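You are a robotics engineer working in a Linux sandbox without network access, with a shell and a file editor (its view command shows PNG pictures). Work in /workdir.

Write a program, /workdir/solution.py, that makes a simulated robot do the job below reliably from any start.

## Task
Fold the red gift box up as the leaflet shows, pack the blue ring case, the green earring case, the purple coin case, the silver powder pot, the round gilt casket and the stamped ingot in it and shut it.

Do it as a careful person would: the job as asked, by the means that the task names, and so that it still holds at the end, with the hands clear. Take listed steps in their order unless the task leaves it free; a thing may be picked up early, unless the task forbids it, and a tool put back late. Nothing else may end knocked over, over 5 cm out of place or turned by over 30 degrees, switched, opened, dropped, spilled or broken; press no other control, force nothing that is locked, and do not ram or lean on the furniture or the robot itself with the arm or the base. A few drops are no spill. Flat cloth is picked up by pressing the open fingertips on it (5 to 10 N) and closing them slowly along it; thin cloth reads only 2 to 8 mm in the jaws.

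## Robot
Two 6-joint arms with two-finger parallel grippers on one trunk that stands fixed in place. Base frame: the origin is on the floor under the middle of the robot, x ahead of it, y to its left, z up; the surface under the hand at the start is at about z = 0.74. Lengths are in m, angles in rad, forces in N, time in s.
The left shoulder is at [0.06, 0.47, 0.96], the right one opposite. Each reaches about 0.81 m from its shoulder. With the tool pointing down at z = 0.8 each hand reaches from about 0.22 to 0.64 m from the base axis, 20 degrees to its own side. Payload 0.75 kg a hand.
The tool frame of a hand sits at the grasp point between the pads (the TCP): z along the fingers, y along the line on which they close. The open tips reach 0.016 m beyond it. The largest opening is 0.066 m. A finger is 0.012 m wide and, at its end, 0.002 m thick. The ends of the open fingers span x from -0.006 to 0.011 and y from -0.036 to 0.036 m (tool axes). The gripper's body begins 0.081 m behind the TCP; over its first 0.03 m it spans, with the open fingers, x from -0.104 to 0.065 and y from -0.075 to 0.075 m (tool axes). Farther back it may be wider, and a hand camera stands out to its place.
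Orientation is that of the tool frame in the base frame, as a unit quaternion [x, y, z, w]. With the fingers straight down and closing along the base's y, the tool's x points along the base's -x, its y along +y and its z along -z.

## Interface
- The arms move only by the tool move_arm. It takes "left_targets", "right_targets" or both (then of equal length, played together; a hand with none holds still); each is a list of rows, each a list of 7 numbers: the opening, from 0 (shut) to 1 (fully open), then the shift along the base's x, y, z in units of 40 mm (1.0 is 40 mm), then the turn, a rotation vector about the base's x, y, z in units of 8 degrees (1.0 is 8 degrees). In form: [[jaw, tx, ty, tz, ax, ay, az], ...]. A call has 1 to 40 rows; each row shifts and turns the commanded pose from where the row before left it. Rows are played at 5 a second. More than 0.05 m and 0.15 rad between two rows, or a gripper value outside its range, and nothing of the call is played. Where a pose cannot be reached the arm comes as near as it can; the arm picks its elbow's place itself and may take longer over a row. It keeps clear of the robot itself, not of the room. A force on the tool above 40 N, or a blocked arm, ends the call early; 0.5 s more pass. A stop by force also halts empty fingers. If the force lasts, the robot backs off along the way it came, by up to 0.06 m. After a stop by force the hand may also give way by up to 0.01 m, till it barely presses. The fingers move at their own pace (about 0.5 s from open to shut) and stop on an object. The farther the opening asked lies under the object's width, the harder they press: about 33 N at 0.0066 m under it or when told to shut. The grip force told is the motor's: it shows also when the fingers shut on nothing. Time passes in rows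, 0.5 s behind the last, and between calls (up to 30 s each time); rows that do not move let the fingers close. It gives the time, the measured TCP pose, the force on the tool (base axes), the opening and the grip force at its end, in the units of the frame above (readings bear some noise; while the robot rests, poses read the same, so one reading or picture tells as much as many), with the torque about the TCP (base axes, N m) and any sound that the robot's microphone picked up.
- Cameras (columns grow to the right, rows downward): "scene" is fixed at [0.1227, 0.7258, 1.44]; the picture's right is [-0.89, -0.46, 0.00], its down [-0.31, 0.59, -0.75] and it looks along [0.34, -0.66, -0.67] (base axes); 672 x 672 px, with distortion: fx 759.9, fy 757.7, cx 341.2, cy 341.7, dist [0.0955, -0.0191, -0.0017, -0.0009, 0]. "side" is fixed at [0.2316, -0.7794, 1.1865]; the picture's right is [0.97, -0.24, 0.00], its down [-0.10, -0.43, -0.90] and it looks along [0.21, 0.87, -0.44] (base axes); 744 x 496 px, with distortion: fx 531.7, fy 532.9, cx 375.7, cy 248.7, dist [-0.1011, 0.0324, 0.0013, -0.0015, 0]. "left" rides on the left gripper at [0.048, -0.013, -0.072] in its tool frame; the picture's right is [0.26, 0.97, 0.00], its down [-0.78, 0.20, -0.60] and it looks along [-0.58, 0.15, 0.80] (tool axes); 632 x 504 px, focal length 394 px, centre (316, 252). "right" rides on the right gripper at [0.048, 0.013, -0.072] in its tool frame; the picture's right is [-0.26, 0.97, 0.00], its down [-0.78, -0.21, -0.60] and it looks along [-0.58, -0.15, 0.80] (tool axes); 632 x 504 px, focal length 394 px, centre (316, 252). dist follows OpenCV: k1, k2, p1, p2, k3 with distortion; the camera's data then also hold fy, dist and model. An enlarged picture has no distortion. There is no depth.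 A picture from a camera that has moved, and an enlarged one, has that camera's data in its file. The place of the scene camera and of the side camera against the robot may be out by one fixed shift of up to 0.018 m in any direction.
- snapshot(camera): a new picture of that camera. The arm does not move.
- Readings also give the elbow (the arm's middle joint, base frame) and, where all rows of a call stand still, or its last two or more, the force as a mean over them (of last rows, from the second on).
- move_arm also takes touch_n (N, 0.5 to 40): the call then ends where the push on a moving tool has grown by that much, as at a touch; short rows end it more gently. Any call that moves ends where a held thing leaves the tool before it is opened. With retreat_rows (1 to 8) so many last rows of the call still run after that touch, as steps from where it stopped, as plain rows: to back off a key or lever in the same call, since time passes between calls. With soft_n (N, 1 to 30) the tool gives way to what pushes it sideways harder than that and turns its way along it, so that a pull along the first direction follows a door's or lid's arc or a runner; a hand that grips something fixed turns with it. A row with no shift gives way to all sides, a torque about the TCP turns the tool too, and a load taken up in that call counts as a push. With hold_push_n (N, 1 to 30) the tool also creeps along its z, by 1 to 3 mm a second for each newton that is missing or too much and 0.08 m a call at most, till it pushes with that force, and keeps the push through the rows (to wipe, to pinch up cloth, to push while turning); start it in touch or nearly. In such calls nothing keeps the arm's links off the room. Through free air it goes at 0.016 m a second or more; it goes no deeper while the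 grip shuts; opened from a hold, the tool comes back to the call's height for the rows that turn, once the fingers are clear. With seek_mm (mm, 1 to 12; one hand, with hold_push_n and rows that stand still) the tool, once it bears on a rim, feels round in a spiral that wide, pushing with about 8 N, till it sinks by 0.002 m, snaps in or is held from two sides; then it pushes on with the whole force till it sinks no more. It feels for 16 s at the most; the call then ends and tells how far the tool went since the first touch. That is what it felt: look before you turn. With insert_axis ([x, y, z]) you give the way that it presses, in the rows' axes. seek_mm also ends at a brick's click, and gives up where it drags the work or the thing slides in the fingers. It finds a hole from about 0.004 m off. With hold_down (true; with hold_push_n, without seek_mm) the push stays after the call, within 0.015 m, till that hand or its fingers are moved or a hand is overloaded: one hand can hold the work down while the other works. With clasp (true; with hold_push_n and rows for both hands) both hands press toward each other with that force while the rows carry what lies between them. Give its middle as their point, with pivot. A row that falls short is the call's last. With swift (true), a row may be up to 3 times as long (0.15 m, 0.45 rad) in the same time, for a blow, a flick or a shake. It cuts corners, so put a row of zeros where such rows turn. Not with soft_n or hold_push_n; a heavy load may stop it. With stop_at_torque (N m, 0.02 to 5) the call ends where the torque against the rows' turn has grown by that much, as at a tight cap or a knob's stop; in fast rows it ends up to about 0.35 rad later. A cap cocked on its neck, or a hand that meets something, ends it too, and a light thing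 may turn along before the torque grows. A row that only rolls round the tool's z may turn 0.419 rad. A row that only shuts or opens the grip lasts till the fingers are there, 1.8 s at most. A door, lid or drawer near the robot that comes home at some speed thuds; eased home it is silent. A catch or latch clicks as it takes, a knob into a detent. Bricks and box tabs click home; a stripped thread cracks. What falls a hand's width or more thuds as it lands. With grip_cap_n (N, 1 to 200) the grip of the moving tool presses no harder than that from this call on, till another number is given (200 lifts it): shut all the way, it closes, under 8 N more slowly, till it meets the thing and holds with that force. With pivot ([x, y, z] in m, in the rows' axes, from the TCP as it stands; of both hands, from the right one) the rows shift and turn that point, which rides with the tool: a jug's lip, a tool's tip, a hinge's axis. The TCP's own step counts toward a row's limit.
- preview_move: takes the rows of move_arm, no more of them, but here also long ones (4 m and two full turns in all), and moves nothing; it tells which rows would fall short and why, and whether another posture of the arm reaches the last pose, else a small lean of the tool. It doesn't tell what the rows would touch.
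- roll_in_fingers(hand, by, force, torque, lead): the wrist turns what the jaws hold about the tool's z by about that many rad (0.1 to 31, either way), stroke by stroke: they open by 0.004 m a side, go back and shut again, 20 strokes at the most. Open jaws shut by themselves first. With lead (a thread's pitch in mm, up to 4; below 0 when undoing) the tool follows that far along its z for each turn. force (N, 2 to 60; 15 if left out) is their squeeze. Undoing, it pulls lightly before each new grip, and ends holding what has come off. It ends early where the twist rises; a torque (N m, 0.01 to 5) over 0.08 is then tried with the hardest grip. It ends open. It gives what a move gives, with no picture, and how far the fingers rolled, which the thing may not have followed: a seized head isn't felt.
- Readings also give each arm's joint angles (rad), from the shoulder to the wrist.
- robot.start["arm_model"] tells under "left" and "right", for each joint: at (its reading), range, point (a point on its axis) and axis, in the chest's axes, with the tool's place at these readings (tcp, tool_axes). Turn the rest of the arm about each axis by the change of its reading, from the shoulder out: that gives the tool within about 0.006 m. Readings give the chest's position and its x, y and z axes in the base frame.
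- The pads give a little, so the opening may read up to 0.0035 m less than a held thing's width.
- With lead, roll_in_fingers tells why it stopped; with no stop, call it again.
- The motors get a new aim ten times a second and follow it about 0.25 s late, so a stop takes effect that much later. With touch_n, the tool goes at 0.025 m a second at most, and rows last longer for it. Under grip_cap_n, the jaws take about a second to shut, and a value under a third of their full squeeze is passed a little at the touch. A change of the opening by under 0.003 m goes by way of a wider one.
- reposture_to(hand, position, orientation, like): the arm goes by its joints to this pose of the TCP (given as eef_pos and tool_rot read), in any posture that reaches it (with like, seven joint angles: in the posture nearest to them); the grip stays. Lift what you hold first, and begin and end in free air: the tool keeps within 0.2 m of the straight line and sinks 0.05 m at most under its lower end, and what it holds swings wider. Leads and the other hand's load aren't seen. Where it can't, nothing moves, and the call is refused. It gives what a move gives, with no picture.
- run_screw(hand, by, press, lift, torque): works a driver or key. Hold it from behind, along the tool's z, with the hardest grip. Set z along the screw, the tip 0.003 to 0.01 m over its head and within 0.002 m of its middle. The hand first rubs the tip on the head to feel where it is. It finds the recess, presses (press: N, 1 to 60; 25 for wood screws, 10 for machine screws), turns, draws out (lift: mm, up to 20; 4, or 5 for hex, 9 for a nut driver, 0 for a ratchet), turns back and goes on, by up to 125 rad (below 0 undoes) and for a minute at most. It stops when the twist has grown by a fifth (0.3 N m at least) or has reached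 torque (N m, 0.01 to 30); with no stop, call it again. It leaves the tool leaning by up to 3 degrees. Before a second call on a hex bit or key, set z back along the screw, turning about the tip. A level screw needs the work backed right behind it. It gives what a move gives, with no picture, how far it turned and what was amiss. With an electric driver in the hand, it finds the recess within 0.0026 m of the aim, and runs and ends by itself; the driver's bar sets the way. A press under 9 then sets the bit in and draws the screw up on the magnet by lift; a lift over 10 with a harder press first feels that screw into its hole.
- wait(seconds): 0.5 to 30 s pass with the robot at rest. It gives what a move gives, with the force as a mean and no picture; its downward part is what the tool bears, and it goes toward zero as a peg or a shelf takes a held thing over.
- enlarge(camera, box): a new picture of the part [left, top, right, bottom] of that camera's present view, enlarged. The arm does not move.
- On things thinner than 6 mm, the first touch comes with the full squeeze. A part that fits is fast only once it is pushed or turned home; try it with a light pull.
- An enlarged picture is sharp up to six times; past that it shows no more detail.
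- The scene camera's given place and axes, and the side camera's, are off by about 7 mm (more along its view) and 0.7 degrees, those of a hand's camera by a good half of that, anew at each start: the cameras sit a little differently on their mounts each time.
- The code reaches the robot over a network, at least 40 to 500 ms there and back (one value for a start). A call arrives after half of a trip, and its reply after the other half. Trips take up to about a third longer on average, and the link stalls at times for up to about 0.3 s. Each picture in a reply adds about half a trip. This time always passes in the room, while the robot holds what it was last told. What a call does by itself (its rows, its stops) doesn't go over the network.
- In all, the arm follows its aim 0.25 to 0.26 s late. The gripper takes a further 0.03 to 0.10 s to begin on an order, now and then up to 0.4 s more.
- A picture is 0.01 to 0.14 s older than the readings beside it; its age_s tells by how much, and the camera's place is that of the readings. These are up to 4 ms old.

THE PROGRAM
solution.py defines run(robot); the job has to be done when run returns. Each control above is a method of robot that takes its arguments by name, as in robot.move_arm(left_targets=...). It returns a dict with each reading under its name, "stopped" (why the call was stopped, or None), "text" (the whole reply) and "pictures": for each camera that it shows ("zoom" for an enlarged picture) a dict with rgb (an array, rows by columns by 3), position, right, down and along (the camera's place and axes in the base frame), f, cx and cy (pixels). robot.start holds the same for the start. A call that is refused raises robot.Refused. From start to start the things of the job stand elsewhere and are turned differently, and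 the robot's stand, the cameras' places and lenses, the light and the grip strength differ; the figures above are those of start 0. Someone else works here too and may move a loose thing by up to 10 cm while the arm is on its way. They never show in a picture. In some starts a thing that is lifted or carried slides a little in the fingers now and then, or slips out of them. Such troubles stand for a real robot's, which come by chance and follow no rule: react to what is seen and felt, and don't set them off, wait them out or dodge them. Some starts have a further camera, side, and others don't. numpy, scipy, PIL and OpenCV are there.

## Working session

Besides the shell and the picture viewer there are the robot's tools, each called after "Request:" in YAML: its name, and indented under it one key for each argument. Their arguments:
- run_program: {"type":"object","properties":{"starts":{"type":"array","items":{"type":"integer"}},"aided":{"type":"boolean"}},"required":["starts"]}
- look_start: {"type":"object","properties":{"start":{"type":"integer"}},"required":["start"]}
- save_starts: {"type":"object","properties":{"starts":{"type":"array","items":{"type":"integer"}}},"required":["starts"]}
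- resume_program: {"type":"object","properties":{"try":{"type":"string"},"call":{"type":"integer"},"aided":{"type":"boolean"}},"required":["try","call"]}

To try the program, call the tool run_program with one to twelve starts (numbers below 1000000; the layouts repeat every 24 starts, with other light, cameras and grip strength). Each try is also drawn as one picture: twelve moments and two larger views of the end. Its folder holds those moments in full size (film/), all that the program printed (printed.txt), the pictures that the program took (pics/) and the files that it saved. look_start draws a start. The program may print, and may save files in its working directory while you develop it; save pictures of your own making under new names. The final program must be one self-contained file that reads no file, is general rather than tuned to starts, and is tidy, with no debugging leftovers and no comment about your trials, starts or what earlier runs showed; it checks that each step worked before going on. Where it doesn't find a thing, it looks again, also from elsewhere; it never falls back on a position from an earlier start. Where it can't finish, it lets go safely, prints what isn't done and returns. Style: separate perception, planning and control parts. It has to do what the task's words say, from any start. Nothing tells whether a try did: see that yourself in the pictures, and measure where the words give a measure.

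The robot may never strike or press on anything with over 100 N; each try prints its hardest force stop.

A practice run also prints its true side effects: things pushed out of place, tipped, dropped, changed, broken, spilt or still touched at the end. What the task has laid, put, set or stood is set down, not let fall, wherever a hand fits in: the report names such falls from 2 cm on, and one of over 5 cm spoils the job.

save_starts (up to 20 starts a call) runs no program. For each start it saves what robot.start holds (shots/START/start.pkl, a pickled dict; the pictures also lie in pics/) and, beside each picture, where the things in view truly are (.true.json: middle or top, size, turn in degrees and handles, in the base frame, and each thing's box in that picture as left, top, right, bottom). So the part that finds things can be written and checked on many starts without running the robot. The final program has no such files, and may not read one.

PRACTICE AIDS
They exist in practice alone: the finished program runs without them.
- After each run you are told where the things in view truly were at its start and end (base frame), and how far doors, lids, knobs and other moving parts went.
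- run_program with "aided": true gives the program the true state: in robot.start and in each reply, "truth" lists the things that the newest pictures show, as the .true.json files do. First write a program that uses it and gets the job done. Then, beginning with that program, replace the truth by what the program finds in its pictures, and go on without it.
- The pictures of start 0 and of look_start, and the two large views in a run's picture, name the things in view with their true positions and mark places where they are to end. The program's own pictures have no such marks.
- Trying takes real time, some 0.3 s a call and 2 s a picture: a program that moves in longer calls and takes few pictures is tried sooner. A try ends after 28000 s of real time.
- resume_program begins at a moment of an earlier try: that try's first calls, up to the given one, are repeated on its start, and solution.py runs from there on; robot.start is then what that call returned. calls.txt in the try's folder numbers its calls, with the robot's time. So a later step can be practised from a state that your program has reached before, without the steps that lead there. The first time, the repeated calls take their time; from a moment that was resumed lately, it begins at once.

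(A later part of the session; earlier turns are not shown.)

Request:
run_program:
  starts: [1,3,4,6,7,9,10,12,13,18,20,23]
  aided: true

```text
start 1: the program ran to its end; ended at 158 s after 61 calls; force stops 0; side effects: none; picture: runs/025_start1/film.png
truly, at the start (base frame, m): red gift box middle [0.475, 0.004, 0.741], turned -6.0 degrees; blue ring case middle [0.583, 0.388, 0.75], turned -68.0 degrees; red gift box inside top [0.475, 0.006, 0.743], turned -6.0 degrees; green earring case middle [0.32, 0.223, 0.749], turned 86.0 degrees; purple coin case middle [0.568, -0.333, 0.748], turned 163.0 degrees; silver powder pot middle [0.431, 0.338, 0.75], turned -172.0 degrees; round gilt casket middle [0.379, -0.24, 0.75], turned 47.0 degrees; stamped ingot middle [0.368, -0.331, 0.748], turned 59.0 degrees; red gift box inner wall middle [0.46, -0.141, 0.741], turned to -0.0 degrees (shut 90.0, open 0.0); red gift box left front ear middle [0.346, -0.078, 0.741], turned to -0.0 degrees (shut 90.0, open 0.0); red gift box wall top middle [0.463, -0.115, 0.741], turned to -0.0 degrees (shut 90.0, open 0.0); red gift box front wall middle [0.465, -0.088, 0.741], turned to -0.0 degrees (shut 90.0, open 0.0); red gift box left back ear middle [0.365, 0.108, 0.741], turned to 0.0 degrees (shut 90.0, open 0.0); red gift box left lid wing middle [0.384, 0.197, 0.741], turned to 0.0 degrees (shut 90.0, open 0.0); red gift box left side middle [0.355, 0.016, 0.741], turned to 0.0 degrees (shut 90.0, open 0.0); red gift box back wall middle [0.484, 0.097, 0.741], turned to -0.0 degrees (shut 90.0, open 0.0)
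truly, at the end (base frame, m): red gift box middle [0.475, 0.004, 0.741], turned -6.0 degrees; blue ring case middle [0.583, 0.388, 0.75], turned -68.0 degrees; red gift box inside top [0.475, 0.006, 0.743], turned -6.0 degrees; green earring case middle [0.334, 0.409, 0.749], turned 180.0 degrees; purple coin case middle [0.568, -0.333, 0.748], turned 163.0 degrees; silver powder pot middle [0.431, 0.338, 0.75], turned -172.0 degrees; round gilt casket middle [0.379, -0.24, 0.75], turned 47.0 degrees; stamped ingot middle [0.368, -0.331, 0.748], turned 59.0 degrees; red gift box left lid wing middle [0.384, 0.197, 0.741], turned to 0.0 degrees (shut 90.0, open 0.0); red gift box lid flap middle [0.501, 0.266, 0.741], turned to 0.0 degrees (shut 90.0, open 0.0); red gift box lid middle [0.493, 0.184, 0.741], turned to -0.0 degrees (shut 90.0, open 0.0); red gift box left back ear middle [0.365, 0.108, 0.741], turned to 0.0 degrees (shut 90.0, open 0.0); red gift box inner wall middle [0.46, -0.141, 0.741], turned to -0.0 degrees (shut 90.0, open 0.0); wooden cloth tray middle [0.455, -0.605, 0.75], turned 0.0 degrees; red gift box wall top middle [0.463, -0.115, 0.741], turned to -0.0 degrees (shut 90.0, open 0.0); red gift box left front ear middle [0.346, -0.078, 0.741], turned to -0.0 degrees (shut 90.0, open 0.0)
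truly, parts that move: red gift box inner wall turns from 90 (shut) to 0 (open) degrees: -0 at the start, -0 to -0 on the way, -0 at the end; red gift box left front ear turns from 90 (shut) to 0 (open) degrees: -0 at the start, -0 to -0 on the way, -0 at the end; red gift box wall top turns from 90 (shut) to 0 (open) degrees: -0 at the start, -0 to -0 on the way, -0 at the end; red gift box front wall turns from 90 (shut) to 0 (open) degrees: -0 at the start, -0 to -0 on the way, -0 at the end; red gift box left back ear turns from 90 (shut) to 0 (open) degrees: 0 at the start, 0 to 0 on the way, 0 at the end; red gift box left lid wing turns from 90 (shut) to 0 (open) degrees: 0 at the start, 0 to 0 on the way, 0 at the end; red gift box left side turns from 90 (shut) to 0 (open) degrees: 0 at the start, 0 to 0 on the way, 0 at the end; red gift box back wall turns from 90 (shut) to 0 (open) degrees: -0 at the start, -0 to -0 on the way, -0 at the end
Stopped: the round gilt casket cannot be got hold of. Not done: fold the side walls up; fold the ears in; fold the front wall and lock its tabs; fold the lid's wings and flap; pack the blue ring case; pack the green earring case; pack the purple coin case; pack the silver powder pot; pack the round gilt casket; pack the stamped ingot; shut the lid

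start 3: the program ran to its end; ended at 1578 s after 785 calls; force stops 2, the hardest at 41 N; side effects: none; picture: runs/025_start3/film.png
truly, at the start (base frame, m): red gift box middle [0.447, -0.121, 0.741], turned -11.0 degrees; blue ring case middle [0.544, 0.217, 0.75], turned 103.0 degrees; red gift box inside top [0.447, -0.119, 0.743], turned -11.0 degrees; green earring case middle [0.403, 0.402, 0.749], turned 153.0 degrees; purple coin case middle [0.437, -0.362, 0.748], turned 47.0 degrees; silver powder pot middle [0.365, 0.329, 0.75], turned 140.0 degrees; round gilt casket middle [0.416, -0.472, 0.75], turned 180.0 degrees; stamped ingot middle [0.536, -0.367, 0.748], turned -124.0 degrees; red gift box wall top middle [0.425, -0.238, 0.741], turned to -0.0 degrees (shut 90.0, open 0.0); red gift box left lid wing middle [0.373, 0.079, 0.741], turned to 0.0 degrees (shut 90.0, open 0.0); red gift box front wall middle [0.43, -0.212, 0.741], turned to -0.0 degrees (shut 90.0, open 0.0); red gift box inner wall middle [0.42, -0.264, 0.741], turned to -0.0 degrees (shut 90.0, open 0.0); red gift box left back ear middle [0.346, -0.008, 0.741], turned to 0.0 degrees (shut 90.0, open 0.0); red gift box left front ear middle [0.312, -0.192, 0.741], turned to -0.0 degrees (shut 90.0, open 0.0); red gift box lid middle [0.48, 0.056, 0.741], turned to -0.0 degrees (shut 90.0, open 0.0); red gift box right front ear middle [0.547, -0.236, 0.741], turned to -0.0 degrees (shut 90.0, open 0.0)
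truly, at the end (base frame, m): red gift box middle [0.418, -0.003, 0.741], turned 0.0 degrees; blue ring case middle [0.469, 0.022, 0.753], turned 180.0 degrees; red gift box inside top [0.418, -0.001, 0.743], turned 0.0 degrees; green earring case middle [0.418, 0.028, 0.752], turned 89.0 degrees; purple coin case middle [0.467, -0.025, 0.751], turned 91.0 degrees; silver powder pot middle [0.367, 0.021, 0.753], turned 65.0 degrees; round gilt casket middle [0.416, -0.472, 0.75], turned 180.0 degrees; stamped ingot middle [0.536, -0.367, 0.748], turned -124.0 degrees; red gift box lid flap middle [0.419, 0.241, 0.761], turned to 90.7 degrees (shut 90.0, open 0.0); red gift box left lid wing middle [0.326, 0.181, 0.759], turned to 88.7 degrees (shut 90.0, open 0.0); red gift box lid middle [0.419, 0.178, 0.742], turned to -0.0 degrees (shut 90.0, open 0.0); red gift box right lid wing middle [0.509, 0.18, 0.759], turned to 94.5 degrees (shut 90.0, open 0.0); red gift box wall top middle [0.418, -0.102, 0.781], turned to 29.9 degrees (shut 90.0, open 0.0); red gift box inner wall middle [0.418, -0.081, 0.794], turned to 75.7 degrees (shut 90.0, open 0.0); red gift box left back ear middle [0.346, 0.065, 0.768], turned to 87.1 degrees (shut 90.0, open 0.0); red gift box left front ear middle [0.348, -0.069, 0.768], turned to 87.4 degrees (shut 90.0, open 0.0)
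truly, parts that move: red gift box wall top turns from 90 (shut) to 0 (open) degrees: -0 at the start, -0.3 to 102.9 on the way, 29.9 at the end; red gift box left lid wing turns from 90 (shut) to 0 (open) degrees: 0 at the start, 0 to 155.6 on the way, 88.7 at the end; red gift box front wall turns from 90 (shut) to 0 (open) degrees: -0 at the start, -0.5 to 90.7 on the way, 50.5 at the end; red gift box inner wall turns from 90 (shut) to 0 (open) degrees: -0 at the start, -0.6 to 129.1 on the way, 75.7 at the end; red gift box left back ear turns from 90 (shut) to 0 (open) degrees: 0 at the start, -27.8 to 155.5 on the way, 87.1 at the end; red gift box left front ear turns from 90 (shut) to 0 (open) degrees: -0 at the start, -27.8 to 156 on the way, 87.4 at the end; red gift box lid turns from 90 (shut) to 0 (open) degrees: -0 at the start, -0.5 to 1.1 on the way, -0 at the end; red gift box right front ear turns from 90 (shut) to 0 (open) degrees: -0 at the start, -29.8 to 154.6 on the way, 86.9 at the end
FRONT FAILED the tabs of the inner wall do not take
Stopped: the right hand cannot reach [ 0.288 -0.556  0.815]. Not done: pack the round gilt casket; pack the stamped ingot; shut the lid

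start 4: the program ran to its end; ended at 1669 s after 769 calls; force stops 0; side effects: none; picture: runs/025_start4/film.png
truly, at the start (base frame, m): red gift box middle [0.447, -0.114, 0.741], turned 13.0 degrees; blue ring case middle [0.497, 0.233, 0.75], turned -35.0 degrees; red gift box inside top [0.446, -0.113, 0.743], turned 13.0 degrees; green earring case middle [0.581, 0.237, 0.749], turned -33.0 degrees; purple coin case middle [0.474, -0.474, 0.748], turned 153.0 degrees; silver powder pot middle [0.379, 0.29, 0.75], turned -54.0 degrees; round gilt casket middle [0.482, -0.402, 0.75], turned -148.0 degrees; stamped ingot middle [0.305, -0.223, 0.748], turned 89.0 degrees; red gift box lid flap middle [0.388, 0.142, 0.741], turned to 0.0 degrees (shut 90.0, open 0.0); red gift box left lid wing middle [0.299, 0.039, 0.741], turned to 0.0 degrees (shut 90.0, open 0.0); red gift box lid middle [0.406, 0.061, 0.741], turned to -0.0 degrees (shut 90.0, open 0.0); red gift box inner wall middle [0.48, -0.257, 0.741], turned to -0.0 degrees (shut 90.0, open 0.0); red gift box wall top middle [0.474, -0.231, 0.741], turned to -0.0 degrees (shut 90.0, open 0.0); red gift box back wall middle [0.426, -0.024, 0.741], turned to -0.0 degrees (shut 90.0, open 0.0); red gift box left front ear middle [0.351, -0.234, 0.741], turned to -0.0 degrees (shut 90.0, open 0.0); red gift box left back ear middle [0.309, -0.051, 0.741], turned to 0.0 degrees (shut 90.0, open 0.0)
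truly, at the end (base frame, m): red gift box middle [0.412, -0.003, 0.741], turned 1.0 degrees; blue ring case middle [0.463, 0.022, 0.753], turned -89.0 degrees; red gift box inside top [0.412, -0.001, 0.743], turned 1.0 degrees; green earring case middle [0.411, 0.029, 0.752], turned -89.0 degrees; purple coin case middle [0.462, -0.027, 0.751], turned -90.0 degrees; silver powder pot middle [0.358, 0.021, 0.753], turned -99.0 degrees; round gilt casket middle [0.482, -0.402, 0.75], turned -148.0 degrees; stamped ingot middle [0.336, -0.33, 0.748], turned 29.0 degrees; red gift box lid flap middle [0.41, 0.239, 0.761], turned to 95.2 degrees (shut 90.0, open 0.0); red gift box left lid wing middle [0.317, 0.179, 0.759], turned to 86.4 degrees (shut 90.0, open 0.0); red gift box lid middle [0.41, 0.177, 0.742], turned to -0.0 degrees (shut 90.0, open 0.0); red gift box right lid wing middle [0.5, 0.181, 0.759], turned to 95.9 degrees (shut 90.0, open 0.0); red gift box wall top middle [0.413, -0.069, 0.789], turned to 89.3 degrees (shut 90.0, open 0.0); red gift box left front ear middle [0.345, -0.07, 0.765], turned to 89.6 degrees (shut 90.0, open 0.0); red gift box left back ear middle [0.341, 0.063, 0.765], turned to 87.7 degrees (shut 90.0, open 0.0); red gift box back wall middle [0.411, 0.09, 0.742], turned to 0.0 degrees (shut 90.0, open 0.0)
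truly, parts that move: red gift box lid flap turns from 90 (shut) to 0 (open) degrees: 0 at the start, 0 to 165.3 on the way, 95.2 at the end; red gift box left lid wing turns from 90 (shut) to 0 (open) degrees: 0 at the start, 0 to 150.9 on the way, 86.4 at the end; red gift box lid turns from 90 (shut) to 0 (open) degrees: -0 at the start, -0.3 to 2.3 on the way, -0 at the end; red gift box inner wall turns from 90 (shut) to 0 (open) degrees: -0 at the start, -0.1 to 109.8 on the way, 89.8 at the end; red gift box wall top turns from 90 (shut) to 0 (open) degrees: -0 at the start, -0.2 to 104.7 on the way, 89.3 at the end; red gift box back wall turns from 90 (shut) to 0 (open) degrees: -0 at the start, -2.4 to 2.4 on the way, 0 at the end; red gift box left front ear turns from 90 (shut) to 0 (open) degrees: -0 at the start, -26.9 to 157.2 on the way, 89.6 at the end; red gift box left back ear turns from 90 (shut) to 0 (open) degrees: 0 at the start, -27.2 to 155.1 on the way, 87.7 at the end
FRONT FAILED the tabs of the inner wall do not take
Stopped: the round gilt casket cannot be got hold of. Not done: pack the round gilt casket; pack the stamped ingot; shut the lid

start 6: the program ran to its end; ended at 1448 s after 691 calls; force stops 0; side effects: none; picture: runs/025_start6/film.png
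truly, at the start (base frame, m): red gift box middle [0.455, -0.005, 0.741], turned 2.0 degrees; blue ring case middle [0.34, 0.334, 0.75], turned -166.0 degrees; red gift box inside top [0.455, -0.003, 0.743], turned 2.0 degrees; green earring case middle [0.563, 0.363, 0.749], turned -60.0 degrees; purple coin case middle [0.408, -0.257, 0.748], turned 154.0 degrees; silver powder pot middle [0.446, 0.339, 0.75], turned -56.0 degrees; round gilt casket middle [0.56, -0.212, 0.75], turned -21.0 degrees; stamped ingot middle [0.506, -0.301, 0.748], turned 147.0 degrees; red gift box lid flap middle [0.444, 0.258, 0.741], turned to 0.0 degrees (shut 90.0, open 0.0); red gift box left front ear middle [0.339, -0.104, 0.741], turned to -0.0 degrees (shut 90.0, open 0.0); red gift box lid middle [0.447, 0.175, 0.741], turned to -0.0 degrees (shut 90.0, open 0.0); red gift box left side middle [0.335, -0.01, 0.741], turned to 0.0 degrees (shut 90.0, open 0.0); red gift box left lid wing middle [0.338, 0.174, 0.741], turned to 0.0 degrees (shut 90.0, open 0.0); red gift box wall top middle [0.46, -0.124, 0.741], turned to -0.0 degrees (shut 90.0, open 0.0); red gift box front wall middle [0.458, -0.098, 0.741], turned to -0.0 degrees (shut 90.0, open 0.0); red gift box inner wall middle [0.461, -0.151, 0.741], turned to -0.0 degrees (shut 90.0, open 0.0)
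truly, at the end (base frame, m): red gift box middle [0.411, -0.001, 0.741], turned 0.0 degrees; blue ring case middle [0.462, 0.024, 0.753], turned 90.0 degrees; red gift box inside top [0.411, 0.0, 0.743], turned 0.0 degrees; green earring case middle [0.41, 0.033, 0.752], turned -91.0 degrees; purple coin case middle [0.343, -0.333, 0.748], turned 29.0 degrees; silver powder pot middle [0.487, 0.407, 0.75], turned -41.0 degrees; round gilt casket middle [0.56, -0.212, 0.75], turned -21.0 degrees; stamped ingot middle [0.506, -0.301, 0.748], turned 147.0 degrees; red gift box lid flap middle [0.412, 0.243, 0.761], turned to 90.0 degrees (shut 90.0, open 0.0); red gift box left lid wing middle [0.32, 0.182, 0.759], turned to 88.3 degrees (shut 90.0, open 0.0); red gift box lid middle [0.412, 0.179, 0.742], turned to -0.0 degrees (shut 90.0, open 0.0); red gift box right lid wing middle [0.503, 0.181, 0.759], turned to 93.3 degrees (shut 90.0, open 0.0); red gift box left back ear middle [0.341, 0.066, 0.765], turned to 87.4 degrees (shut 90.0, open 0.0); red gift box wall top middle [0.411, -0.067, 0.789], turned to 84.3 degrees (shut 90.0, open 0.0); wooden cloth tray middle [0.455, -0.605, 0.75], turned 0.0 degrees; red gift box left front ear middle [0.343, -0.067, 0.766], turned to 89.6 degrees (shut 90.0, open 0.0)
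truly, parts that move: red gift box lid flap turns from 90 (shut) to 0 (open) degrees: 0 at the start, 0 to 156.3 on the way, 90 at the end; red gift box left front ear turns from 90 (shut) to 0 (open) degrees: -0 at the start, -29.7 to 156.3 on the way, 89.6 at the end; red gift box lid turns from 90 (shut) to 0 (open) degrees: -0 at the start, -0.4 to 0.9 on the way, -0 at the end; red gift box left side turns from 90 (shut) to 0 (open) degrees: 0 at the start, 0 to 147.5 on the way, 89 at the end; red gift box left lid wing turns from 90 (shut) to 0 (open) degrees: 0 at the start, 0 to 154.8 on the way, 88.3 at the end; red gift box wall top turns from 90 (shut) to 0 (open) degrees: -0 at the start, -0.3 to 101.6 on the way, 84.3 at the end; red gift box front wall turns from 90 (shut) to 0 (open) degrees: -0 at the start, -0.4 to 90.6 on the way, 89.4 at the end; red gift box inner wall turns from 90 (shut) to 0 (open) degrees: -0 at the start, -0 to 109.7 on the way, 94.8 at the end
FRONT FAILED the tabs of the inner wall do not take
Stopped: the purple coin case cannot be brought into the box. Not done: pack the purple coin case; pack the silver powder pot; pack the round gilt casket; pack the stamped ingot; shut the lid

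start 7: the program ran to its end; ended at 1633 s after 813 calls; force stops 1, the hardest at 40 N; side effects: none; picture: runs/025_start7/film.png
truly, at the start (base frame, m): red gift box middle [0.461, -0.071, 0.741], turned 20.0 degrees; blue ring case middle [0.376, 0.277, 0.75], turned 25.0 degrees; red gift box inside top [0.461, -0.07, 0.743], turned 20.0 degrees; green earring case middle [0.388, 0.411, 0.749], turned 104.0 degrees; purple coin case middle [0.389, -0.418, 0.748], turned 140.0 degrees; silver powder pot middle [0.541, 0.375, 0.75], turned 177.0 degrees; round gilt casket middle [0.318, -0.286, 0.75], turned -151.0 degrees; stamped ingot middle [0.638, -0.411, 0.748], turned -142.0 degrees; red gift box left front ear middle [0.38, -0.201, 0.741], turned to -0.0 degrees (shut 90.0, open 0.0); red gift box left lid wing middle [0.296, 0.064, 0.741], turned to 0.0 degrees (shut 90.0, open 0.0); red gift box lid middle [0.4, 0.098, 0.741], turned to -0.0 degrees (shut 90.0, open 0.0); red gift box lid flap middle [0.372, 0.176, 0.741], turned to 0.0 degrees (shut 90.0, open 0.0); red gift box left side middle [0.348, -0.112, 0.741], turned to 0.0 degrees (shut 90.0, open 0.0); red gift box back wall middle [0.43, 0.016, 0.741], turned to -0.0 degrees (shut 90.0, open 0.0); red gift box left back ear middle [0.317, -0.025, 0.741], turned to 0.0 degrees (shut 90.0, open 0.0); red gift box front wall middle [0.493, -0.159, 0.741], turned to -0.0 degrees (shut 90.0, open 0.0)
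truly, at the end (base frame, m): red gift box middle [0.413, -0.006, 0.741], turned 0.0 degrees; blue ring case middle [0.461, 0.02, 0.753], turned 0.0 degrees; red gift box inside top [0.413, -0.004, 0.743], turned 0.0 degrees; green earring case middle [0.411, 0.028, 0.752], turned 91.0 degrees; purple coin case middle [0.462, -0.031, 0.751], turned -1.0 degrees; silver powder pot middle [0.362, 0.02, 0.753], turned 103.0 degrees; round gilt casket middle [0.318, -0.286, 0.75], turned -151.0 degrees; stamped ingot middle [0.638, -0.411, 0.748], turned -142.0 degrees; red gift box lid flap middle [0.414, 0.239, 0.762], turned to 87.9 degrees (shut 90.0, open 0.0); red gift box left lid wing middle [0.321, 0.178, 0.76], turned to 90.0 degrees (shut 90.0, open 0.0); red gift box lid middle [0.413, 0.175, 0.743], turned to -1.0 degrees (shut 90.0, open 0.0); red gift box right lid wing middle [0.504, 0.177, 0.76], turned to 94.9 degrees (shut 90.0, open 0.0); red gift box wall top middle [0.413, -0.105, 0.781], turned to 29.5 degrees (shut 90.0, open 0.0); red gift box inner wall middle [0.413, -0.084, 0.791], turned to 82.5 degrees (shut 90.0, open 0.0); red gift box front wall middle [0.413, -0.09, 0.76], turned to 50.7 degrees (shut 90.0, open 0.0); red gift box left front ear middle [0.344, -0.072, 0.767], turned to 88.0 degrees (shut 90.0, open 0.0)
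truly, parts that move: red gift box left front ear turns from 90 (shut) to 0 (open) degrees: -0 at the start, -56.5 to 156.9 on the way, 88 at the end; red gift box left lid wing turns from 90 (shut) to 0 (open) degrees: 0 at the start, 0 to 158.9 on the way, 90 at the end; red gift box lid turns from 90 (shut) to 0 (open) degrees: -0 at the start, -1.6 to 1.9 on the way, -1 at the end; red gift box lid flap turns from 90 (shut) to 0 (open) degrees: 0 at the start, 0 to 153.9 on the way, 87.9 at the end; red gift box left side turns from 90 (shut) to 0 (open) degrees: 0 at the start, 0 to 154 on the way, 86.3 at the end; red gift box back wall turns from 90 (shut) to 0 (open) degrees: -0 at the start, -1.9 to 17.1 on the way, 1.2 at the end; red gift box left back ear turns from 90 (shut) to 0 (open) degrees: 0 at the start, -56.4 to 156.3 on the way, 87.8 at the end; red gift box front wall turns from 90 (shut) to 0 (open) degrees: -0 at the start, -0.2 to 90.7 on the way, 50.7 at the end
FRONT FAILED the tabs of the inner wall do not take
Stopped: the round gilt casket is not to be found. Not done: pack the round gilt casket; pack the stamped ingot; shut the lid

start 9: the program ran to its end; ended at 1619 s after 724 calls; force stops 2, the hardest at 40 N; side effects: none; picture: runs/025_start9/film.png
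truly, at the start (base frame, m): red gift box middle [0.419, -0.042, 0.741], turned 7.0 degrees; blue ring case middle [0.664, 0.365, 0.75], turned -158.0 degrees; red gift box inside top [0.419, -0.04, 0.743], turned 7.0 degrees; green earring case middle [0.483, 0.416, 0.749], turned 84.0 degrees; purple coin case middle [0.399, -0.418, 0.748], turned 163.0 degrees; silver powder pot middle [0.416, 0.374, 0.75], turned -161.0 degrees; round gilt casket middle [0.571, -0.289, 0.75], turned -100.0 degrees; stamped ingot middle [0.46, -0.252, 0.748], turned 50.0 degrees; red gift box left front ear middle [0.311, -0.15, 0.741], turned to -0.0 degrees (shut 90.0, open 0.0); red gift box left lid wing middle [0.289, 0.127, 0.741], turned to 0.0 degrees (shut 90.0, open 0.0); red gift box lid middle [0.398, 0.137, 0.741], turned to -0.0 degrees (shut 90.0, open 0.0); red gift box left side middle [0.3, -0.056, 0.741], turned to 0.0 degrees (shut 90.0, open 0.0); red gift box left back ear middle [0.289, 0.036, 0.741], turned to 0.0 degrees (shut 90.0, open 0.0); red gift box front wall middle [0.43, -0.134, 0.741], turned to -0.0 degrees (shut 90.0, open 0.0); red gift box wall top middle [0.433, -0.161, 0.741], turned to -0.0 degrees (shut 90.0, open 0.0); red gift box back wall middle [0.408, 0.05, 0.741], turned to -0.0 degrees (shut 90.0, open 0.0)
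truly, at the end (base frame, m): red gift box middle [0.408, 0.001, 0.741], turned 0.0 degrees; blue ring case middle [0.458, 0.028, 0.753], turned 90.0 degrees; red gift box inside top [0.408, 0.003, 0.743], turned 0.0 degrees; green earring case middle [0.407, 0.04, 0.752], turned 89.0 degrees; purple coin case middle [0.391, -0.296, 0.748], turned -150.0 degrees; silver powder pot middle [0.344, 0.413, 0.75], turned -145.0 degrees; round gilt casket middle [0.571, -0.289, 0.75], turned -100.0 degrees; stamped ingot middle [0.489, -0.327, 0.748], turned 1.0 degrees; red gift box lid flap middle [0.409, 0.245, 0.761], turned to 92.5 degrees (shut 90.0, open 0.0); red gift box left lid wing middle [0.317, 0.185, 0.759], turned to 89.7 degrees (shut 90.0, open 0.0); red gift box lid middle [0.409, 0.182, 0.741], turned to 0.0 degrees (shut 90.0, open 0.0); red gift box right lid wing middle [0.499, 0.184, 0.759], turned to 96.2 degrees (shut 90.0, open 0.0); red gift box wall top middle [0.408, -0.065, 0.789], turned to 89.2 degrees (shut 90.0, open 0.0); red gift box left back ear middle [0.338, 0.069, 0.765], turned to 86.7 degrees (shut 90.0, open 0.0); wooden cloth tray middle [0.455, -0.605, 0.75], turned 0.0 degrees; red gift box left front ear middle [0.341, -0.065, 0.765], turned to 89.6 degrees (shut 90.0, open 0.0)
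truly, parts that move: red gift box left front ear turns from 90 (shut) to 0 (open) degrees: -0 at the start, -28.8 to 156.9 on the way, 89.6 at the end; red gift box left lid wing turns from 90 (shut) to 0 (open) degrees: 0 at the start, 0 to 156.2 on the way, 89.7 at the end; red gift box lid turns from 90 (shut) to 0 (open) degrees: -0 at the start, -0.4 to 2.2 on the way, 0 at the end; red gift box left side turns from 90 (shut) to 0 (open) degrees: 0 at the start, 0 to 148.9 on the way, 89.2 at the end; red gift box left back ear turns from 90 (shut) to 0 (open) degrees: 0 at the start, -29.2 to 156.5 on the way, 86.7 at the end; red gift box front wall turns from 90 (shut) to 0 (open) degrees: -0 at the start, -3 to 90.9 on the way, 89.4 at the end; red gift box wall top turns from 90 (shut) to 0 (open) degrees: -0 at the start, -0.3 to 107.3 on the way, 89.2 at the end; red gift box back wall turns from 90 (shut) to 0 (open) degrees: -0 at the start, -2.3 to 2.2 on the way, -0 at the end
FRONT FAILED the tabs of the inner wall do not take
Stopped: the purple coin case cannot be brought into the box. Not done: pack the purple coin case; pack the silver powder pot; pack the round gilt casket; pack the stamped ingot; shut the lid

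start 10: the program ran to its end; ended at 1644 s after 749 calls; force stops 0; side effects: none; picture: runs/025_start10/film.png
truly, at the start (base frame, m): red gift box middle [0.429, -0.106, 0.741], turned -8.0 degrees; blue ring case middle [0.502, 0.432, 0.75], turned 41.0 degrees; red gift box inside top [0.43, -0.104, 0.743], turned -8.0 degrees; green earring case middle [0.588, 0.188, 0.749], turned 24.0 degrees; purple coin case middle [0.424, -0.429, 0.748], turned 115.0 degrees; silver powder pot middle [0.426, 0.251, 0.75], turned -160.0 degrees; round gilt casket middle [0.608, -0.276, 0.75], turned -162.0 degrees; stamped ingot middle [0.428, -0.325, 0.748], turned -6.0 degrees; red gift box left lid wing middle [0.348, 0.091, 0.741], turned to 0.0 degrees (shut 90.0, open 0.0); red gift box inner wall middle [0.408, -0.251, 0.741], turned to -0.0 degrees (shut 90.0, open 0.0); red gift box wall top middle [0.412, -0.225, 0.741], turned to -0.0 degrees (shut 90.0, open 0.0); red gift box front wall middle [0.416, -0.198, 0.741], turned to -0.0 degrees (shut 90.0, open 0.0); red gift box left back ear middle [0.324, 0.003, 0.741], turned to 0.0 degrees (shut 90.0, open 0.0); red gift box lid middle [0.456, 0.072, 0.741], turned to -0.0 degrees (shut 90.0, open 0.0); red gift box right front ear middle [0.534, -0.218, 0.741], turned to -0.0 degrees (shut 90.0, open 0.0); red gift box lid flap middle [0.468, 0.154, 0.741], turned to 0.0 degrees (shut 90.0, open 0.0)
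truly, at the end (base frame, m): red gift box middle [0.414, -0.002, 0.741], turned 0.0 degrees; blue ring case middle [0.465, 0.023, 0.753], turned -88.0 degrees; red gift box inside top [0.414, 0.0, 0.743], turned 0.0 degrees; green earring case middle [0.413, 0.035, 0.752], turned -92.0 degrees; purple coin case middle [0.354, -0.463, 0.748], turned 89.0 degrees; silver powder pot middle [0.418, 0.399, 0.75], turned -130.0 degrees; round gilt casket middle [0.608, -0.276, 0.75], turned -162.0 degrees; stamped ingot middle [0.505, -0.346, 0.748], turned 30.0 degrees; red gift box lid flap middle [0.414, 0.242, 0.761], turned to 91.9 degrees (shut 90.0, open 0.0); red gift box left lid wing middle [0.324, 0.182, 0.759], turned to 94.7 degrees (shut 90.0, open 0.0); red gift box lid middle [0.414, 0.179, 0.742], turned to 0.0 degrees (shut 90.0, open 0.0); red gift box right lid wing middle [0.504, 0.181, 0.759], turned to 98.1 degrees (shut 90.0, open 0.0); red gift box wall top middle [0.414, -0.101, 0.781], turned to 31.7 degrees (shut 90.0, open 0.0); red gift box inner wall middle [0.414, -0.08, 0.793], turned to 75.7 degrees (shut 90.0, open 0.0); red gift box left back ear middle [0.343, 0.066, 0.767], turned to 86.6 degrees (shut 90.0, open 0.0); red gift box front wall middle [0.414, -0.086, 0.76], turned to 50.0 degrees (shut 90.0, open 0.0)
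truly, parts that move: red gift box left lid wing turns from 90 (shut) to 0 (open) degrees: 0 at the start, 0 to 162.5 on the way, 94.7 at the end; red gift box inner wall turns from 90 (shut) to 0 (open) degrees: -0 at the start, -0 to 132.2 on the way, 75.7 at the end; red gift box wall top turns from 90 (shut) to 0 (open) degrees: -0 at the start, -0.1 to 97 on the way, 31.7 at the end; red gift box front wall turns from 90 (shut) to 0 (open) degrees: -0 at the start, -1.8 to 90.7 on the way, 50 at the end; red gift box left back ear turns from 90 (shut) to 0 (open) degrees: 0 at the start, -27.2 to 156.5 on the way, 86.6 at the end; red gift box lid turns from 90 (shut) to 0 (open) degrees: -0 at the start, -0.3 to 1.6 on the way, 0 at the end; red gift box right front ear turns from 90 (shut) to 0 (open) degrees: -0 at the start, -44.4 to 155 on the way, 87.3 at the end; red gift box lid flap turns from 90 (shut) to 0 (open) degrees: 0 at the start, 0 to 159.9 on the way, 91.9 at the end
FRONT FAILED the tabs of the inner wall do not take
Stopped: the purple coin case cannot be brought into the box. Not done: pack the purple coin case; pack the silver powder pot; pack the round gilt casket; pack the stamped ingot; shut the lid

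start 12: the program ran to its end; ended at 1578 s after 762 calls; force stops 0; side effects: none; picture: runs/025_start12/film.png
truly, at the start (base frame, m): red gift box middle [0.473, -0.032, 0.741], turned 22.0 degrees; blue ring case middle [0.464, 0.315, 0.75], turned 149.0 degrees; red gift box inside top [0.472, -0.03, 0.743], turned 22.0 degrees; green earring case middle [0.541, 0.275, 0.749], turned 126.0 degrees; purple coin case middle [0.419, -0.428, 0.748], turned 32.0 degrees; silver powder pot middle [0.645, 0.268, 0.75], turned -148.0 degrees; round gilt casket middle [0.344, -0.389, 0.75], turned 149.0 degrees; stamped ingot middle [0.548, -0.419, 0.748], turned 26.0 degrees; red gift box left lid wing middle [0.303, 0.097, 0.741], turned to 0.0 degrees (shut 90.0, open 0.0); red gift box lid middle [0.406, 0.135, 0.741], turned to -0.0 degrees (shut 90.0, open 0.0); red gift box left front ear middle [0.397, -0.165, 0.741], turned to -0.0 degrees (shut 90.0, open 0.0); red gift box lid flap middle [0.375, 0.212, 0.741], turned to 0.0 degrees (shut 90.0, open 0.0); red gift box left back ear middle [0.327, 0.009, 0.741], turned to 0.0 degrees (shut 90.0, open 0.0); red gift box left side middle [0.361, -0.077, 0.741], turned to 0.0 degrees (shut 90.0, open 0.0); red gift box back wall middle [0.438, 0.054, 0.741], turned to -0.0 degrees (shut 90.0, open 0.0); red gift box right lid wing middle [0.507, 0.179, 0.741], turned to 0.0 degrees (shut 90.0, open 0.0)
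truly, at the end (base frame, m): red gift box middle [0.413, -0.001, 0.741], turned 0.0 degrees; blue ring case middle [0.463, 0.024, 0.753], turned -179.0 degrees; red gift box inside top [0.413, 0.001, 0.743], turned 0.0 degrees; green earring case middle [0.41, 0.034, 0.752], turned 89.0 degrees; purple coin case middle [0.522, -0.318, 0.748], turned 30.0 degrees; silver powder pot middle [0.645, 0.268, 0.75], turned -148.0 degrees; round gilt casket middle [0.344, -0.389, 0.75], turned 149.0 degrees; stamped ingot middle [0.548, -0.419, 0.748], turned 26.0 degrees; red gift box lid flap middle [0.412, 0.245, 0.761], turned to 82.9 degrees (shut 90.0, open 0.0); red gift box left lid wing middle [0.319, 0.182, 0.759], turned to 86.3 degrees (shut 90.0, open 0.0); red gift box lid middle [0.412, 0.179, 0.742], turned to -0.0 degrees (shut 90.0, open 0.0); red gift box right lid wing middle [0.503, 0.182, 0.759], turned to 95.5 degrees (shut 90.0, open 0.0); red gift box wall top middle [0.413, -0.067, 0.788], turned to 91.4 degrees (shut 90.0, open 0.0); red gift box left front ear middle [0.346, -0.067, 0.765], turned to 89.6 degrees (shut 90.0, open 0.0); red gift box left back ear middle [0.343, 0.066, 0.765], turned to 87.0 degrees (shut 90.0, open 0.0); red gift box back wall middle [0.413, 0.092, 0.742], turned to 0.0 degrees (shut 90.0, open 0.0)
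truly, parts that move: red gift box left lid wing turns from 90 (shut) to 0 (open) degrees: 0 at the start, 0 to 152.6 on the way, 86.3 at the end; red gift box lid turns from 90 (shut) to 0 (open) degrees: -0 at the start, -0.3 to 1.4 on the way, -0 at the end; red gift box left front ear turns from 90 (shut) to 0 (open) degrees: -0 at the start, -68.5 to 156.5 on the way, 89.6 at the end; red gift box lid flap turns from 90 (shut) to 0 (open) degrees: 0 at the start, 0 to 146.8 on the way, 82.9 at the end; red gift box left back ear turns from 90 (shut) to 0 (open) degrees: 0 at the start, -68.5 to 155.8 on the way, 87 at the end; red gift box left side turns from 90 (shut) to 0 (open) degrees: 0 at the start, 0 to 157.8 on the way, 90.9 at the end; red gift box back wall turns from 90 (shut) to 0 (open) degrees: -0 at the start, -0.6 to 1.8 on the way, 0 at the end; red gift box right lid wing turns from 90 (shut) to 0 (open) degrees: 0 at the start, 0 to 166.7 on the way, 95.5 at the end
FRONT FAILED the tabs of the inner wall do not take
Stopped: the purple coin case cannot be brought into the box. Not done: pack the purple coin case; pack the silver powder pot; pack the round gilt casket; pack the stamped ingot; shut the lid

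start 13: the program ran to its end; ended at 1782 s after 723 calls; force stops 0; side effects: none; picture: runs/025_start13/film.png
truly, at the start (base frame, m): red gift box middle [0.467, -0.121, 0.741], turned 14.0 degrees; blue ring case middle [0.341, 0.211, 0.75], turned 32.0 degrees; red gift box inside top [0.467, -0.119, 0.743], turned 14.0 degrees; green earring case middle [0.434, 0.375, 0.749], turned 23.0 degrees; purple coin case middle [0.633, -0.394, 0.748], turned 75.0 degrees; silver powder pot middle [0.606, 0.201, 0.75], turned 117.0 degrees; round gilt casket middle [0.707, -0.326, 0.75], turned 128.0 degrees; stamped ingot middle [0.459, -0.385, 0.748], turned -142.0 degrees; red gift box inner wall middle [0.502, -0.263, 0.741], turned to -0.0 degrees (shut 90.0, open 0.0); red gift box wall top middle [0.496, -0.237, 0.741], turned to -0.0 degrees (shut 90.0, open 0.0); red gift box left lid wing middle [0.317, 0.031, 0.741], turned to 0.0 degrees (shut 90.0, open 0.0); red gift box left front ear middle [0.373, -0.241, 0.741], turned to -0.0 degrees (shut 90.0, open 0.0); red gift box front wall middle [0.489, -0.211, 0.741], turned to -0.0 degrees (shut 90.0, open 0.0); red gift box left back ear middle [0.329, -0.06, 0.741], turned to 0.0 degrees (shut 90.0, open 0.0); red gift box lid middle [0.424, 0.054, 0.741], turned to -0.0 degrees (shut 90.0, open 0.0); red gift box lid flap middle [0.405, 0.135, 0.741], turned to 0.0 degrees (shut 90.0, open 0.0)
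truly, at the end (base frame, m): red gift box middle [0.415, -0.001, 0.741], turned 1.0 degrees; blue ring case middle [0.464, 0.027, 0.753], turned 1.0 degrees; red gift box inside top [0.415, 0.001, 0.743], turned 1.0 degrees; green earring case middle [0.414, 0.031, 0.752], turned -89.0 degrees; purple coin case middle [0.55, -0.312, 0.748], turned -180.0 degrees; silver powder pot middle [0.606, 0.201, 0.75], turned 117.0 degrees; round gilt casket middle [0.707, -0.326, 0.75], turned 128.0 degrees; stamped ingot middle [0.459, -0.385, 0.748], turned -142.0 degrees; red gift box lid flap middle [0.412, 0.242, 0.761], turned to 93.3 degrees (shut 90.0, open 0.0); red gift box left lid wing middle [0.319, 0.181, 0.759], turned to 85.8 degrees (shut 90.0, open 0.0); red gift box lid middle [0.413, 0.179, 0.742], turned to -0.0 degrees (shut 90.0, open 0.0); red gift box right lid wing middle [0.504, 0.183, 0.759], turned to 92.5 degrees (shut 90.0, open 0.0); red gift box wall top middle [0.416, -0.067, 0.789], turned to 75.6 degrees (shut 90.0, open 0.0); red gift box left front ear middle [0.348, -0.068, 0.766], turned to 89.6 degrees (shut 90.0, open 0.0); red gift box left back ear middle [0.344, 0.065, 0.765], turned to 87.2 degrees (shut 90.0, open 0.0); red gift box back wall middle [0.414, 0.092, 0.742], turned to 0.0 degrees (shut 90.0, open 0.0)
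truly, parts that move: red gift box inner wall turns from 90 (shut) to 0 (open) degrees: -0 at the start, -0 to 127 on the way, 103.2 at the end; red gift box wall top turns from 90 (shut) to 0 (open) degrees: -0 at the start, -0.2 to 95.6 on the way, 75.6 at the end; red gift box left lid wing turns from 90 (shut) to 0 (open) degrees: 0 at the start, 0 to 149.8 on the way, 85.8 at the end; red gift box left front ear turns from 90 (shut) to 0 (open) degrees: -0 at the start, -20.4 to 156.6 on the way, 89.6 at the end; red gift box front wall turns from 90 (shut) to 0 (open) degrees: -0 at the start, -0.8 to 90.9 on the way, 89.6 at the end; red gift box left back ear turns from 90 (shut) to 0 (open) degrees: 0 at the start, -20.3 to 157.1 on the way, 87.2 at the end; red gift box lid turns from 90 (shut) to 0 (open) degrees: -0 at the start, -0.3 to 2.2 on the way, -0 at the end; red gift box lid flap turns from 90 (shut) to 0 (open) degrees: 0 at the start, 0 to 158.7 on the way, 93.3 at the end
FRONT FAILED the tabs of the inner wall do not take
Stopped: the purple coin case cannot be brought into the box. Not done: pack the purple coin case; pack the silver powder pot; pack the round gilt casket; pack the stamped ingot; shut the lid

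start 18: the program ran to its end; ended at 1394 s after 692 calls; force stops 2, the hardest at 40 N; side effects: none; picture: runs/025_start18/film.png
truly, at the start (base frame, m): red gift box middle [0.467, -0.01, 0.741], turned 10.0 degrees; blue ring case middle [0.455, 0.425, 0.75], turned 11.0 degrees; red gift box inside top [0.466, -0.008, 0.743], turned 10.0 degrees; green earring case middle [0.65, 0.311, 0.749], turned -122.0 degrees; purple coin case middle [0.362, -0.252, 0.748], turned -5.0 degrees; silver powder pot middle [0.438, 0.342, 0.75], turned 126.0 degrees; round gilt casket middle [0.55, -0.301, 0.75], turned 54.0 degrees; stamped ingot middle [0.416, -0.344, 0.748], turned -119.0 degrees; red gift box left lid wing middle [0.327, 0.152, 0.741], turned to 0.0 degrees (shut 90.0, open 0.0); red gift box lid middle [0.436, 0.168, 0.741], turned to -0.0 degrees (shut 90.0, open 0.0); red gift box lid flap middle [0.421, 0.25, 0.741], turned to 0.0 degrees (shut 90.0, open 0.0); red gift box left front ear middle [0.365, -0.124, 0.741], turned to -0.0 degrees (shut 90.0, open 0.0); red gift box back wall middle [0.451, 0.082, 0.741], turned to -0.0 degrees (shut 90.0, open 0.0); red gift box left back ear middle [0.333, 0.061, 0.741], turned to 0.0 degrees (shut 90.0, open 0.0); red gift box left side middle [0.348, -0.03, 0.741], turned to 0.0 degrees (shut 90.0, open 0.0); red gift box right lid wing middle [0.543, 0.19, 0.741], turned to 0.0 degrees (shut 90.0, open 0.0)
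truly, at the end (base frame, m): red gift box middle [0.412, -0.003, 0.741], turned 0.0 degrees; blue ring case middle [0.461, 0.02, 0.753], turned -91.0 degrees; red gift box inside top [0.412, -0.002, 0.743], turned 0.0 degrees; green earring case middle [0.411, 0.027, 0.752], turned 92.0 degrees; purple coin case middle [0.332, -0.33, 0.748], turned 30.0 degrees; silver powder pot middle [0.372, 0.399, 0.75], turned 141.0 degrees; round gilt casket middle [0.55, -0.301, 0.75], turned 54.0 degrees; stamped ingot middle [0.416, -0.344, 0.748], turned -119.0 degrees; red gift box lid flap middle [0.414, 0.24, 0.761], turned to 93.0 degrees (shut 90.0, open 0.0); red gift box left lid wing middle [0.322, 0.18, 0.759], turned to 92.4 degrees (shut 90.0, open 0.0); red gift box lid middle [0.413, 0.177, 0.741], turned to -0.0 degrees (shut 90.0, open 0.0); red gift box right lid wing middle [0.504, 0.179, 0.759], turned to 93.6 degrees (shut 90.0, open 0.0); wooden cloth tray middle [0.455, -0.605, 0.75], turned 0.0 degrees; red gift box wall top middle [0.412, -0.069, 0.789], turned to 88.8 degrees (shut 90.0, open 0.0); red gift box left back ear middle [0.342, 0.064, 0.765], turned to 87.5 degrees (shut 90.0, open 0.0); red gift box back wall middle [0.413, 0.089, 0.741], turned to 0.0 degrees (shut 90.0, open 0.0)
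truly, parts that move: red gift box left lid wing turns from 90 (shut) to 0 (open) degrees: 0 at the start, 0 to 162.1 on the way, 92.4 at the end; red gift box lid turns from 90 (shut) to 0 (open) degrees: -0 at the start, -0.6 to 1.5 on the way, -0 at the end; red gift box lid flap turns from 90 (shut) to 0 (open) degrees: 0 at the start, 0 to 162.4 on the way, 93 at the end; red gift box left front ear turns from 90 (shut) to 0 (open) degrees: -0 at the start, -25.7 to 156.9 on the way, 89.6 at the end; red gift box back wall turns from 90 (shut) to 0 (open) degrees: -0 at the start, -1.2 to 2.8 on the way, 0 at the end; red gift box left back ear turns from 90 (shut) to 0 (open) degrees: 0 at the start, -26 to 156.5 on the way, 87.5 at the end; red gift box left side turns from 90 (shut) to 0 (open) degrees: 0 at the start, 0 to 147.5 on the way, 89.2 at the end; red gift box right lid wing turns from 90 (shut) to 0 (open) degrees: 0 at the start, 0 to 162.9 on the way, 93.6 at the end
FRONT FAILED the tabs of the inner wall do not take
Stopped: the purple coin case cannot be brought into the box. Not done: pack the purple coin case; pack the silver powder pot; pack the round gilt casket; pack the stamped ingot; shut the lid

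start 20: the program ran to its end; ended at 1776 s after 782 calls; force stops 0; side effects: none; picture: runs/025_start20/film.png
truly, at the start (base frame, m): red gift box middle [0.45, -0.073, 0.741], turned -2.0 degrees; blue ring case middle [0.611, 0.303, 0.75], turned 32.0 degrees; red gift box inside top [0.45, -0.072, 0.743], turned -2.0 degrees; green earring case middle [0.445, 0.317, 0.749], turned -61.0 degrees; purple coin case middle [0.368, -0.409, 0.748], turned 10.0 degrees; silver powder pot middle [0.395, 0.393, 0.75], turned -15.0 degrees; round gilt casket middle [0.665, -0.326, 0.75], turned -113.0 degrees; stamped ingot middle [0.497, -0.338, 0.748], turned -84.0 degrees; red gift box left lid wing middle [0.348, 0.114, 0.741], turned to 0.0 degrees (shut 90.0, open 0.0); red gift box left back ear middle [0.334, 0.024, 0.741], turned to 0.0 degrees (shut 90.0, open 0.0); red gift box lid middle [0.458, 0.107, 0.741], turned to -0.0 degrees (shut 90.0, open 0.0); red gift box lid flap middle [0.461, 0.19, 0.741], turned to 0.0 degrees (shut 90.0, open 0.0); red gift box left front ear middle [0.327, -0.163, 0.741], turned to -0.0 degrees (shut 90.0, open 0.0); red gift box back wall middle [0.454, 0.019, 0.741], turned to -0.0 degrees (shut 90.0, open 0.0); red gift box wall top middle [0.446, -0.193, 0.741], turned to -0.0 degrees (shut 90.0, open 0.0); red gift box inner wall middle [0.445, -0.219, 0.741], turned to -0.0 degrees (shut 90.0, open 0.0)
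truly, at the end (base frame, m): red gift box middle [0.406, -0.008, 0.741], turned -1.0 degrees; blue ring case middle [0.455, 0.015, 0.753], turned -2.0 degrees; red gift box inside top [0.406, -0.007, 0.743], turned -1.0 degrees; green earring case middle [0.41, 0.025, 0.752], turned -91.0 degrees; purple coin case middle [0.452, -0.035, 0.751], turned 89.0 degrees; silver powder pot middle [0.357, 0.017, 0.753], turned -91.0 degrees; round gilt casket middle [0.355, -0.029, 0.753], turned -24.0 degrees; stamped ingot middle [0.403, -0.029, 0.751], turned -92.0 degrees; red gift box lid middle [0.408, 0.07, 0.84], turned to 55.8 degrees (shut 90.0, open 0.0); red gift box left lid wing middle [0.316, 0.054, 0.837], turned to 91.2 degrees (shut 90.0, open 0.0); red gift box lid flap middle [0.407, 0.032, 0.893], turned to 93.1 degrees (shut 90.0, open 0.0); red gift box wall top middle [0.404, -0.074, 0.788], turned to 93.7 degrees (shut 90.0, open 0.0); red gift box left front ear middle [0.337, -0.072, 0.765], turned to 89.6 degrees (shut 90.0, open 0.0); red gift box front wall middle [0.404, -0.078, 0.765], turned to 89.4 degrees (shut 90.0, open 0.0); red gift box back wall middle [0.408, 0.075, 0.76], turned to 52.4 degrees (shut 90.0, open 0.0); red gift box left back ear middle [0.338, 0.06, 0.765], turned to 89.0 degrees (shut 90.0, open 0.0)
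truly, parts that move: red gift box left lid wing turns from 90 (shut) to 0 (open) degrees: 0 at the start, 0 to 159 on the way, 91.2 at the end; red gift box left back ear turns from 90 (shut) to 0 (open) degrees: 0 at the start, -30.2 to 156.4 on the way, 89 at the end; red gift box lid turns from 90 (shut) to 0 (open) degrees: -0 at the start, -0.8 to 92.5 on the way, 55.8 at the end; red gift box lid flap turns from 90 (shut) to 0 (open) degrees: 0 at the start, 0 to 161.7 on the way, 93.1 at the end; red gift box left front ear turns from 90 (shut) to 0 (open) degrees: -0 at the start, -29.8 to 157.1 on the way, 89.6 at the end; red gift box back wall turns from 90 (shut) to 0 (open) degrees: -0 at the start, -1.3 to 52.4 on the way, 52.4 at the end; red gift box wall top turns from 90 (shut) to 0 (open) degrees: -0 at the start, -0 to 99.8 on the way, 93.7 at the end; red gift box inner wall turns from 90 (shut) to 0 (open) degrees: -0 at the start, -0.1 to 109.8 on the way, 85.5 at the end
FRONT FAILED the tabs of the inner wall do not take
Stopped: the lid does not stay shut. Not done: shut the lid

start 23: the program ran to its end; ended at 1519 s after 696 calls; force stops 0; side effects: none; picture: runs/025_start23/film.png
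truly, at the start (base frame, m): red gift box middle [0.439, 0.069, 0.741], turned -11.0 degrees; blue ring case middle [0.373, 0.423, 0.75], turned 161.0 degrees; red gift box inside top [0.44, 0.071, 0.743], turned -11.0 degrees; green earring case middle [0.693, 0.321, 0.749], turned 20.0 degrees; purple coin case middle [0.443, -0.265, 0.748], turned -1.0 degrees; silver powder pot middle [0.558, 0.432, 0.75], turned -118.0 degrees; round gilt casket middle [0.519, -0.262, 0.75], turned -26.0 degrees; stamped ingot middle [0.338, -0.191, 0.748], turned -96.0 degrees; red gift box left back ear middle [0.338, 0.182, 0.741], turned to 0.0 degrees (shut 90.0, open 0.0); red gift box left front ear middle [0.304, -0.002, 0.741], turned to -0.0 degrees (shut 90.0, open 0.0); red gift box inner wall middle [0.413, -0.074, 0.741], turned to -0.0 degrees (shut 90.0, open 0.0); red gift box wall top middle [0.417, -0.049, 0.741], turned to -0.0 degrees (shut 90.0, open 0.0); red gift box left lid wing middle [0.365, 0.269, 0.741], turned to 0.0 degrees (shut 90.0, open 0.0); red gift box front wall middle [0.422, -0.022, 0.741], turned to -0.0 degrees (shut 90.0, open 0.0); red gift box back wall middle [0.456, 0.16, 0.741], turned to -0.0 degrees (shut 90.0, open 0.0); red gift box lid middle [0.473, 0.246, 0.741], turned to -0.0 degrees (shut 90.0, open 0.0)
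truly, at the end (base frame, m): red gift box middle [0.412, -0.008, 0.741], turned 0.0 degrees; blue ring case middle [0.462, 0.019, 0.753], turned 92.0 degrees; red gift box inside top [0.412, -0.006, 0.743], turned 0.0 degrees; green earring case middle [0.412, 0.027, 0.752], turned 89.0 degrees; purple coin case middle [0.565, -0.417, 0.748], turned -91.0 degrees; silver powder pot middle [0.558, 0.432, 0.75], turned -118.0 degrees; round gilt casket middle [0.566, -0.328, 0.75], turned -56.0 degrees; stamped ingot middle [0.333, -0.347, 0.748], turned -151.0 degrees; red gift box lid flap middle [0.414, 0.234, 0.761], turned to 96.4 degrees (shut 90.0, open 0.0); red gift box left lid wing middle [0.322, 0.176, 0.759], turned to 89.2 degrees (shut 90.0, open 0.0); red gift box lid middle [0.414, 0.173, 0.742], turned to -0.0 degrees (shut 90.0, open 0.0); red gift box right lid wing middle [0.504, 0.175, 0.759], turned to 95.9 degrees (shut 90.0, open 0.0); wooden cloth tray middle [0.455, -0.605, 0.75], turned 0.0 degrees; red gift box wall top middle [0.412, -0.074, 0.788], turned to 90.8 degrees (shut 90.0, open 0.0); red gift box left front ear middle [0.344, -0.073, 0.765], turned to 89.6 degrees (shut 90.0, open 0.0); red gift box left back ear middle [0.343, 0.06, 0.765], turned to 87.1 degrees (shut 90.0, open 0.0)
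truly, parts that move: red gift box left back ear turns from 90 (shut) to 0 (open) degrees: 0 at the start, -32 to 156.2 on the way, 87.1 at the end; red gift box left front ear turns from 90 (shut) to 0 (open) degrees: -0 at the start, -32 to 156.6 on the way, 89.6 at the end; red gift box inner wall turns from 90 (shut) to 0 (open) degrees: -0 at the start, -0.1 to 108.9 on the way, 88.3 at the end; red gift box wall top turns from 90 (shut) to 0 (open) degrees: -0 at the start, -0.2 to 108 on the way, 90.8 at the end; red gift box left lid wing turns from 90 (shut) to 0 (open) degrees: 0 at the start, 0 to 156 on the way, 89.2 at the end; red gift box front wall turns from 90 (shut) to 0 (open) degrees: -0 at the start, -1.8 to 90.7 on the way, 89.4 at the end; red gift box back wall turns from 90 (shut) to 0 (open) degrees: -0 at the start, -1.2 to 3.1 on the way, 0 at the end; red gift box lid turns from 90 (shut) to 0 (open) degrees: -0 at the start, -0.4 to 1.4 on the way, -0 at the end
FRONT FAILED the tabs of the inner wall do not take
Stopped: the purple coin case cannot be brought into the box. Not done: pack the purple coin case; pack the silver powder pot; pack the round gilt casket; pack the stamped ingot; shut the lid
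```

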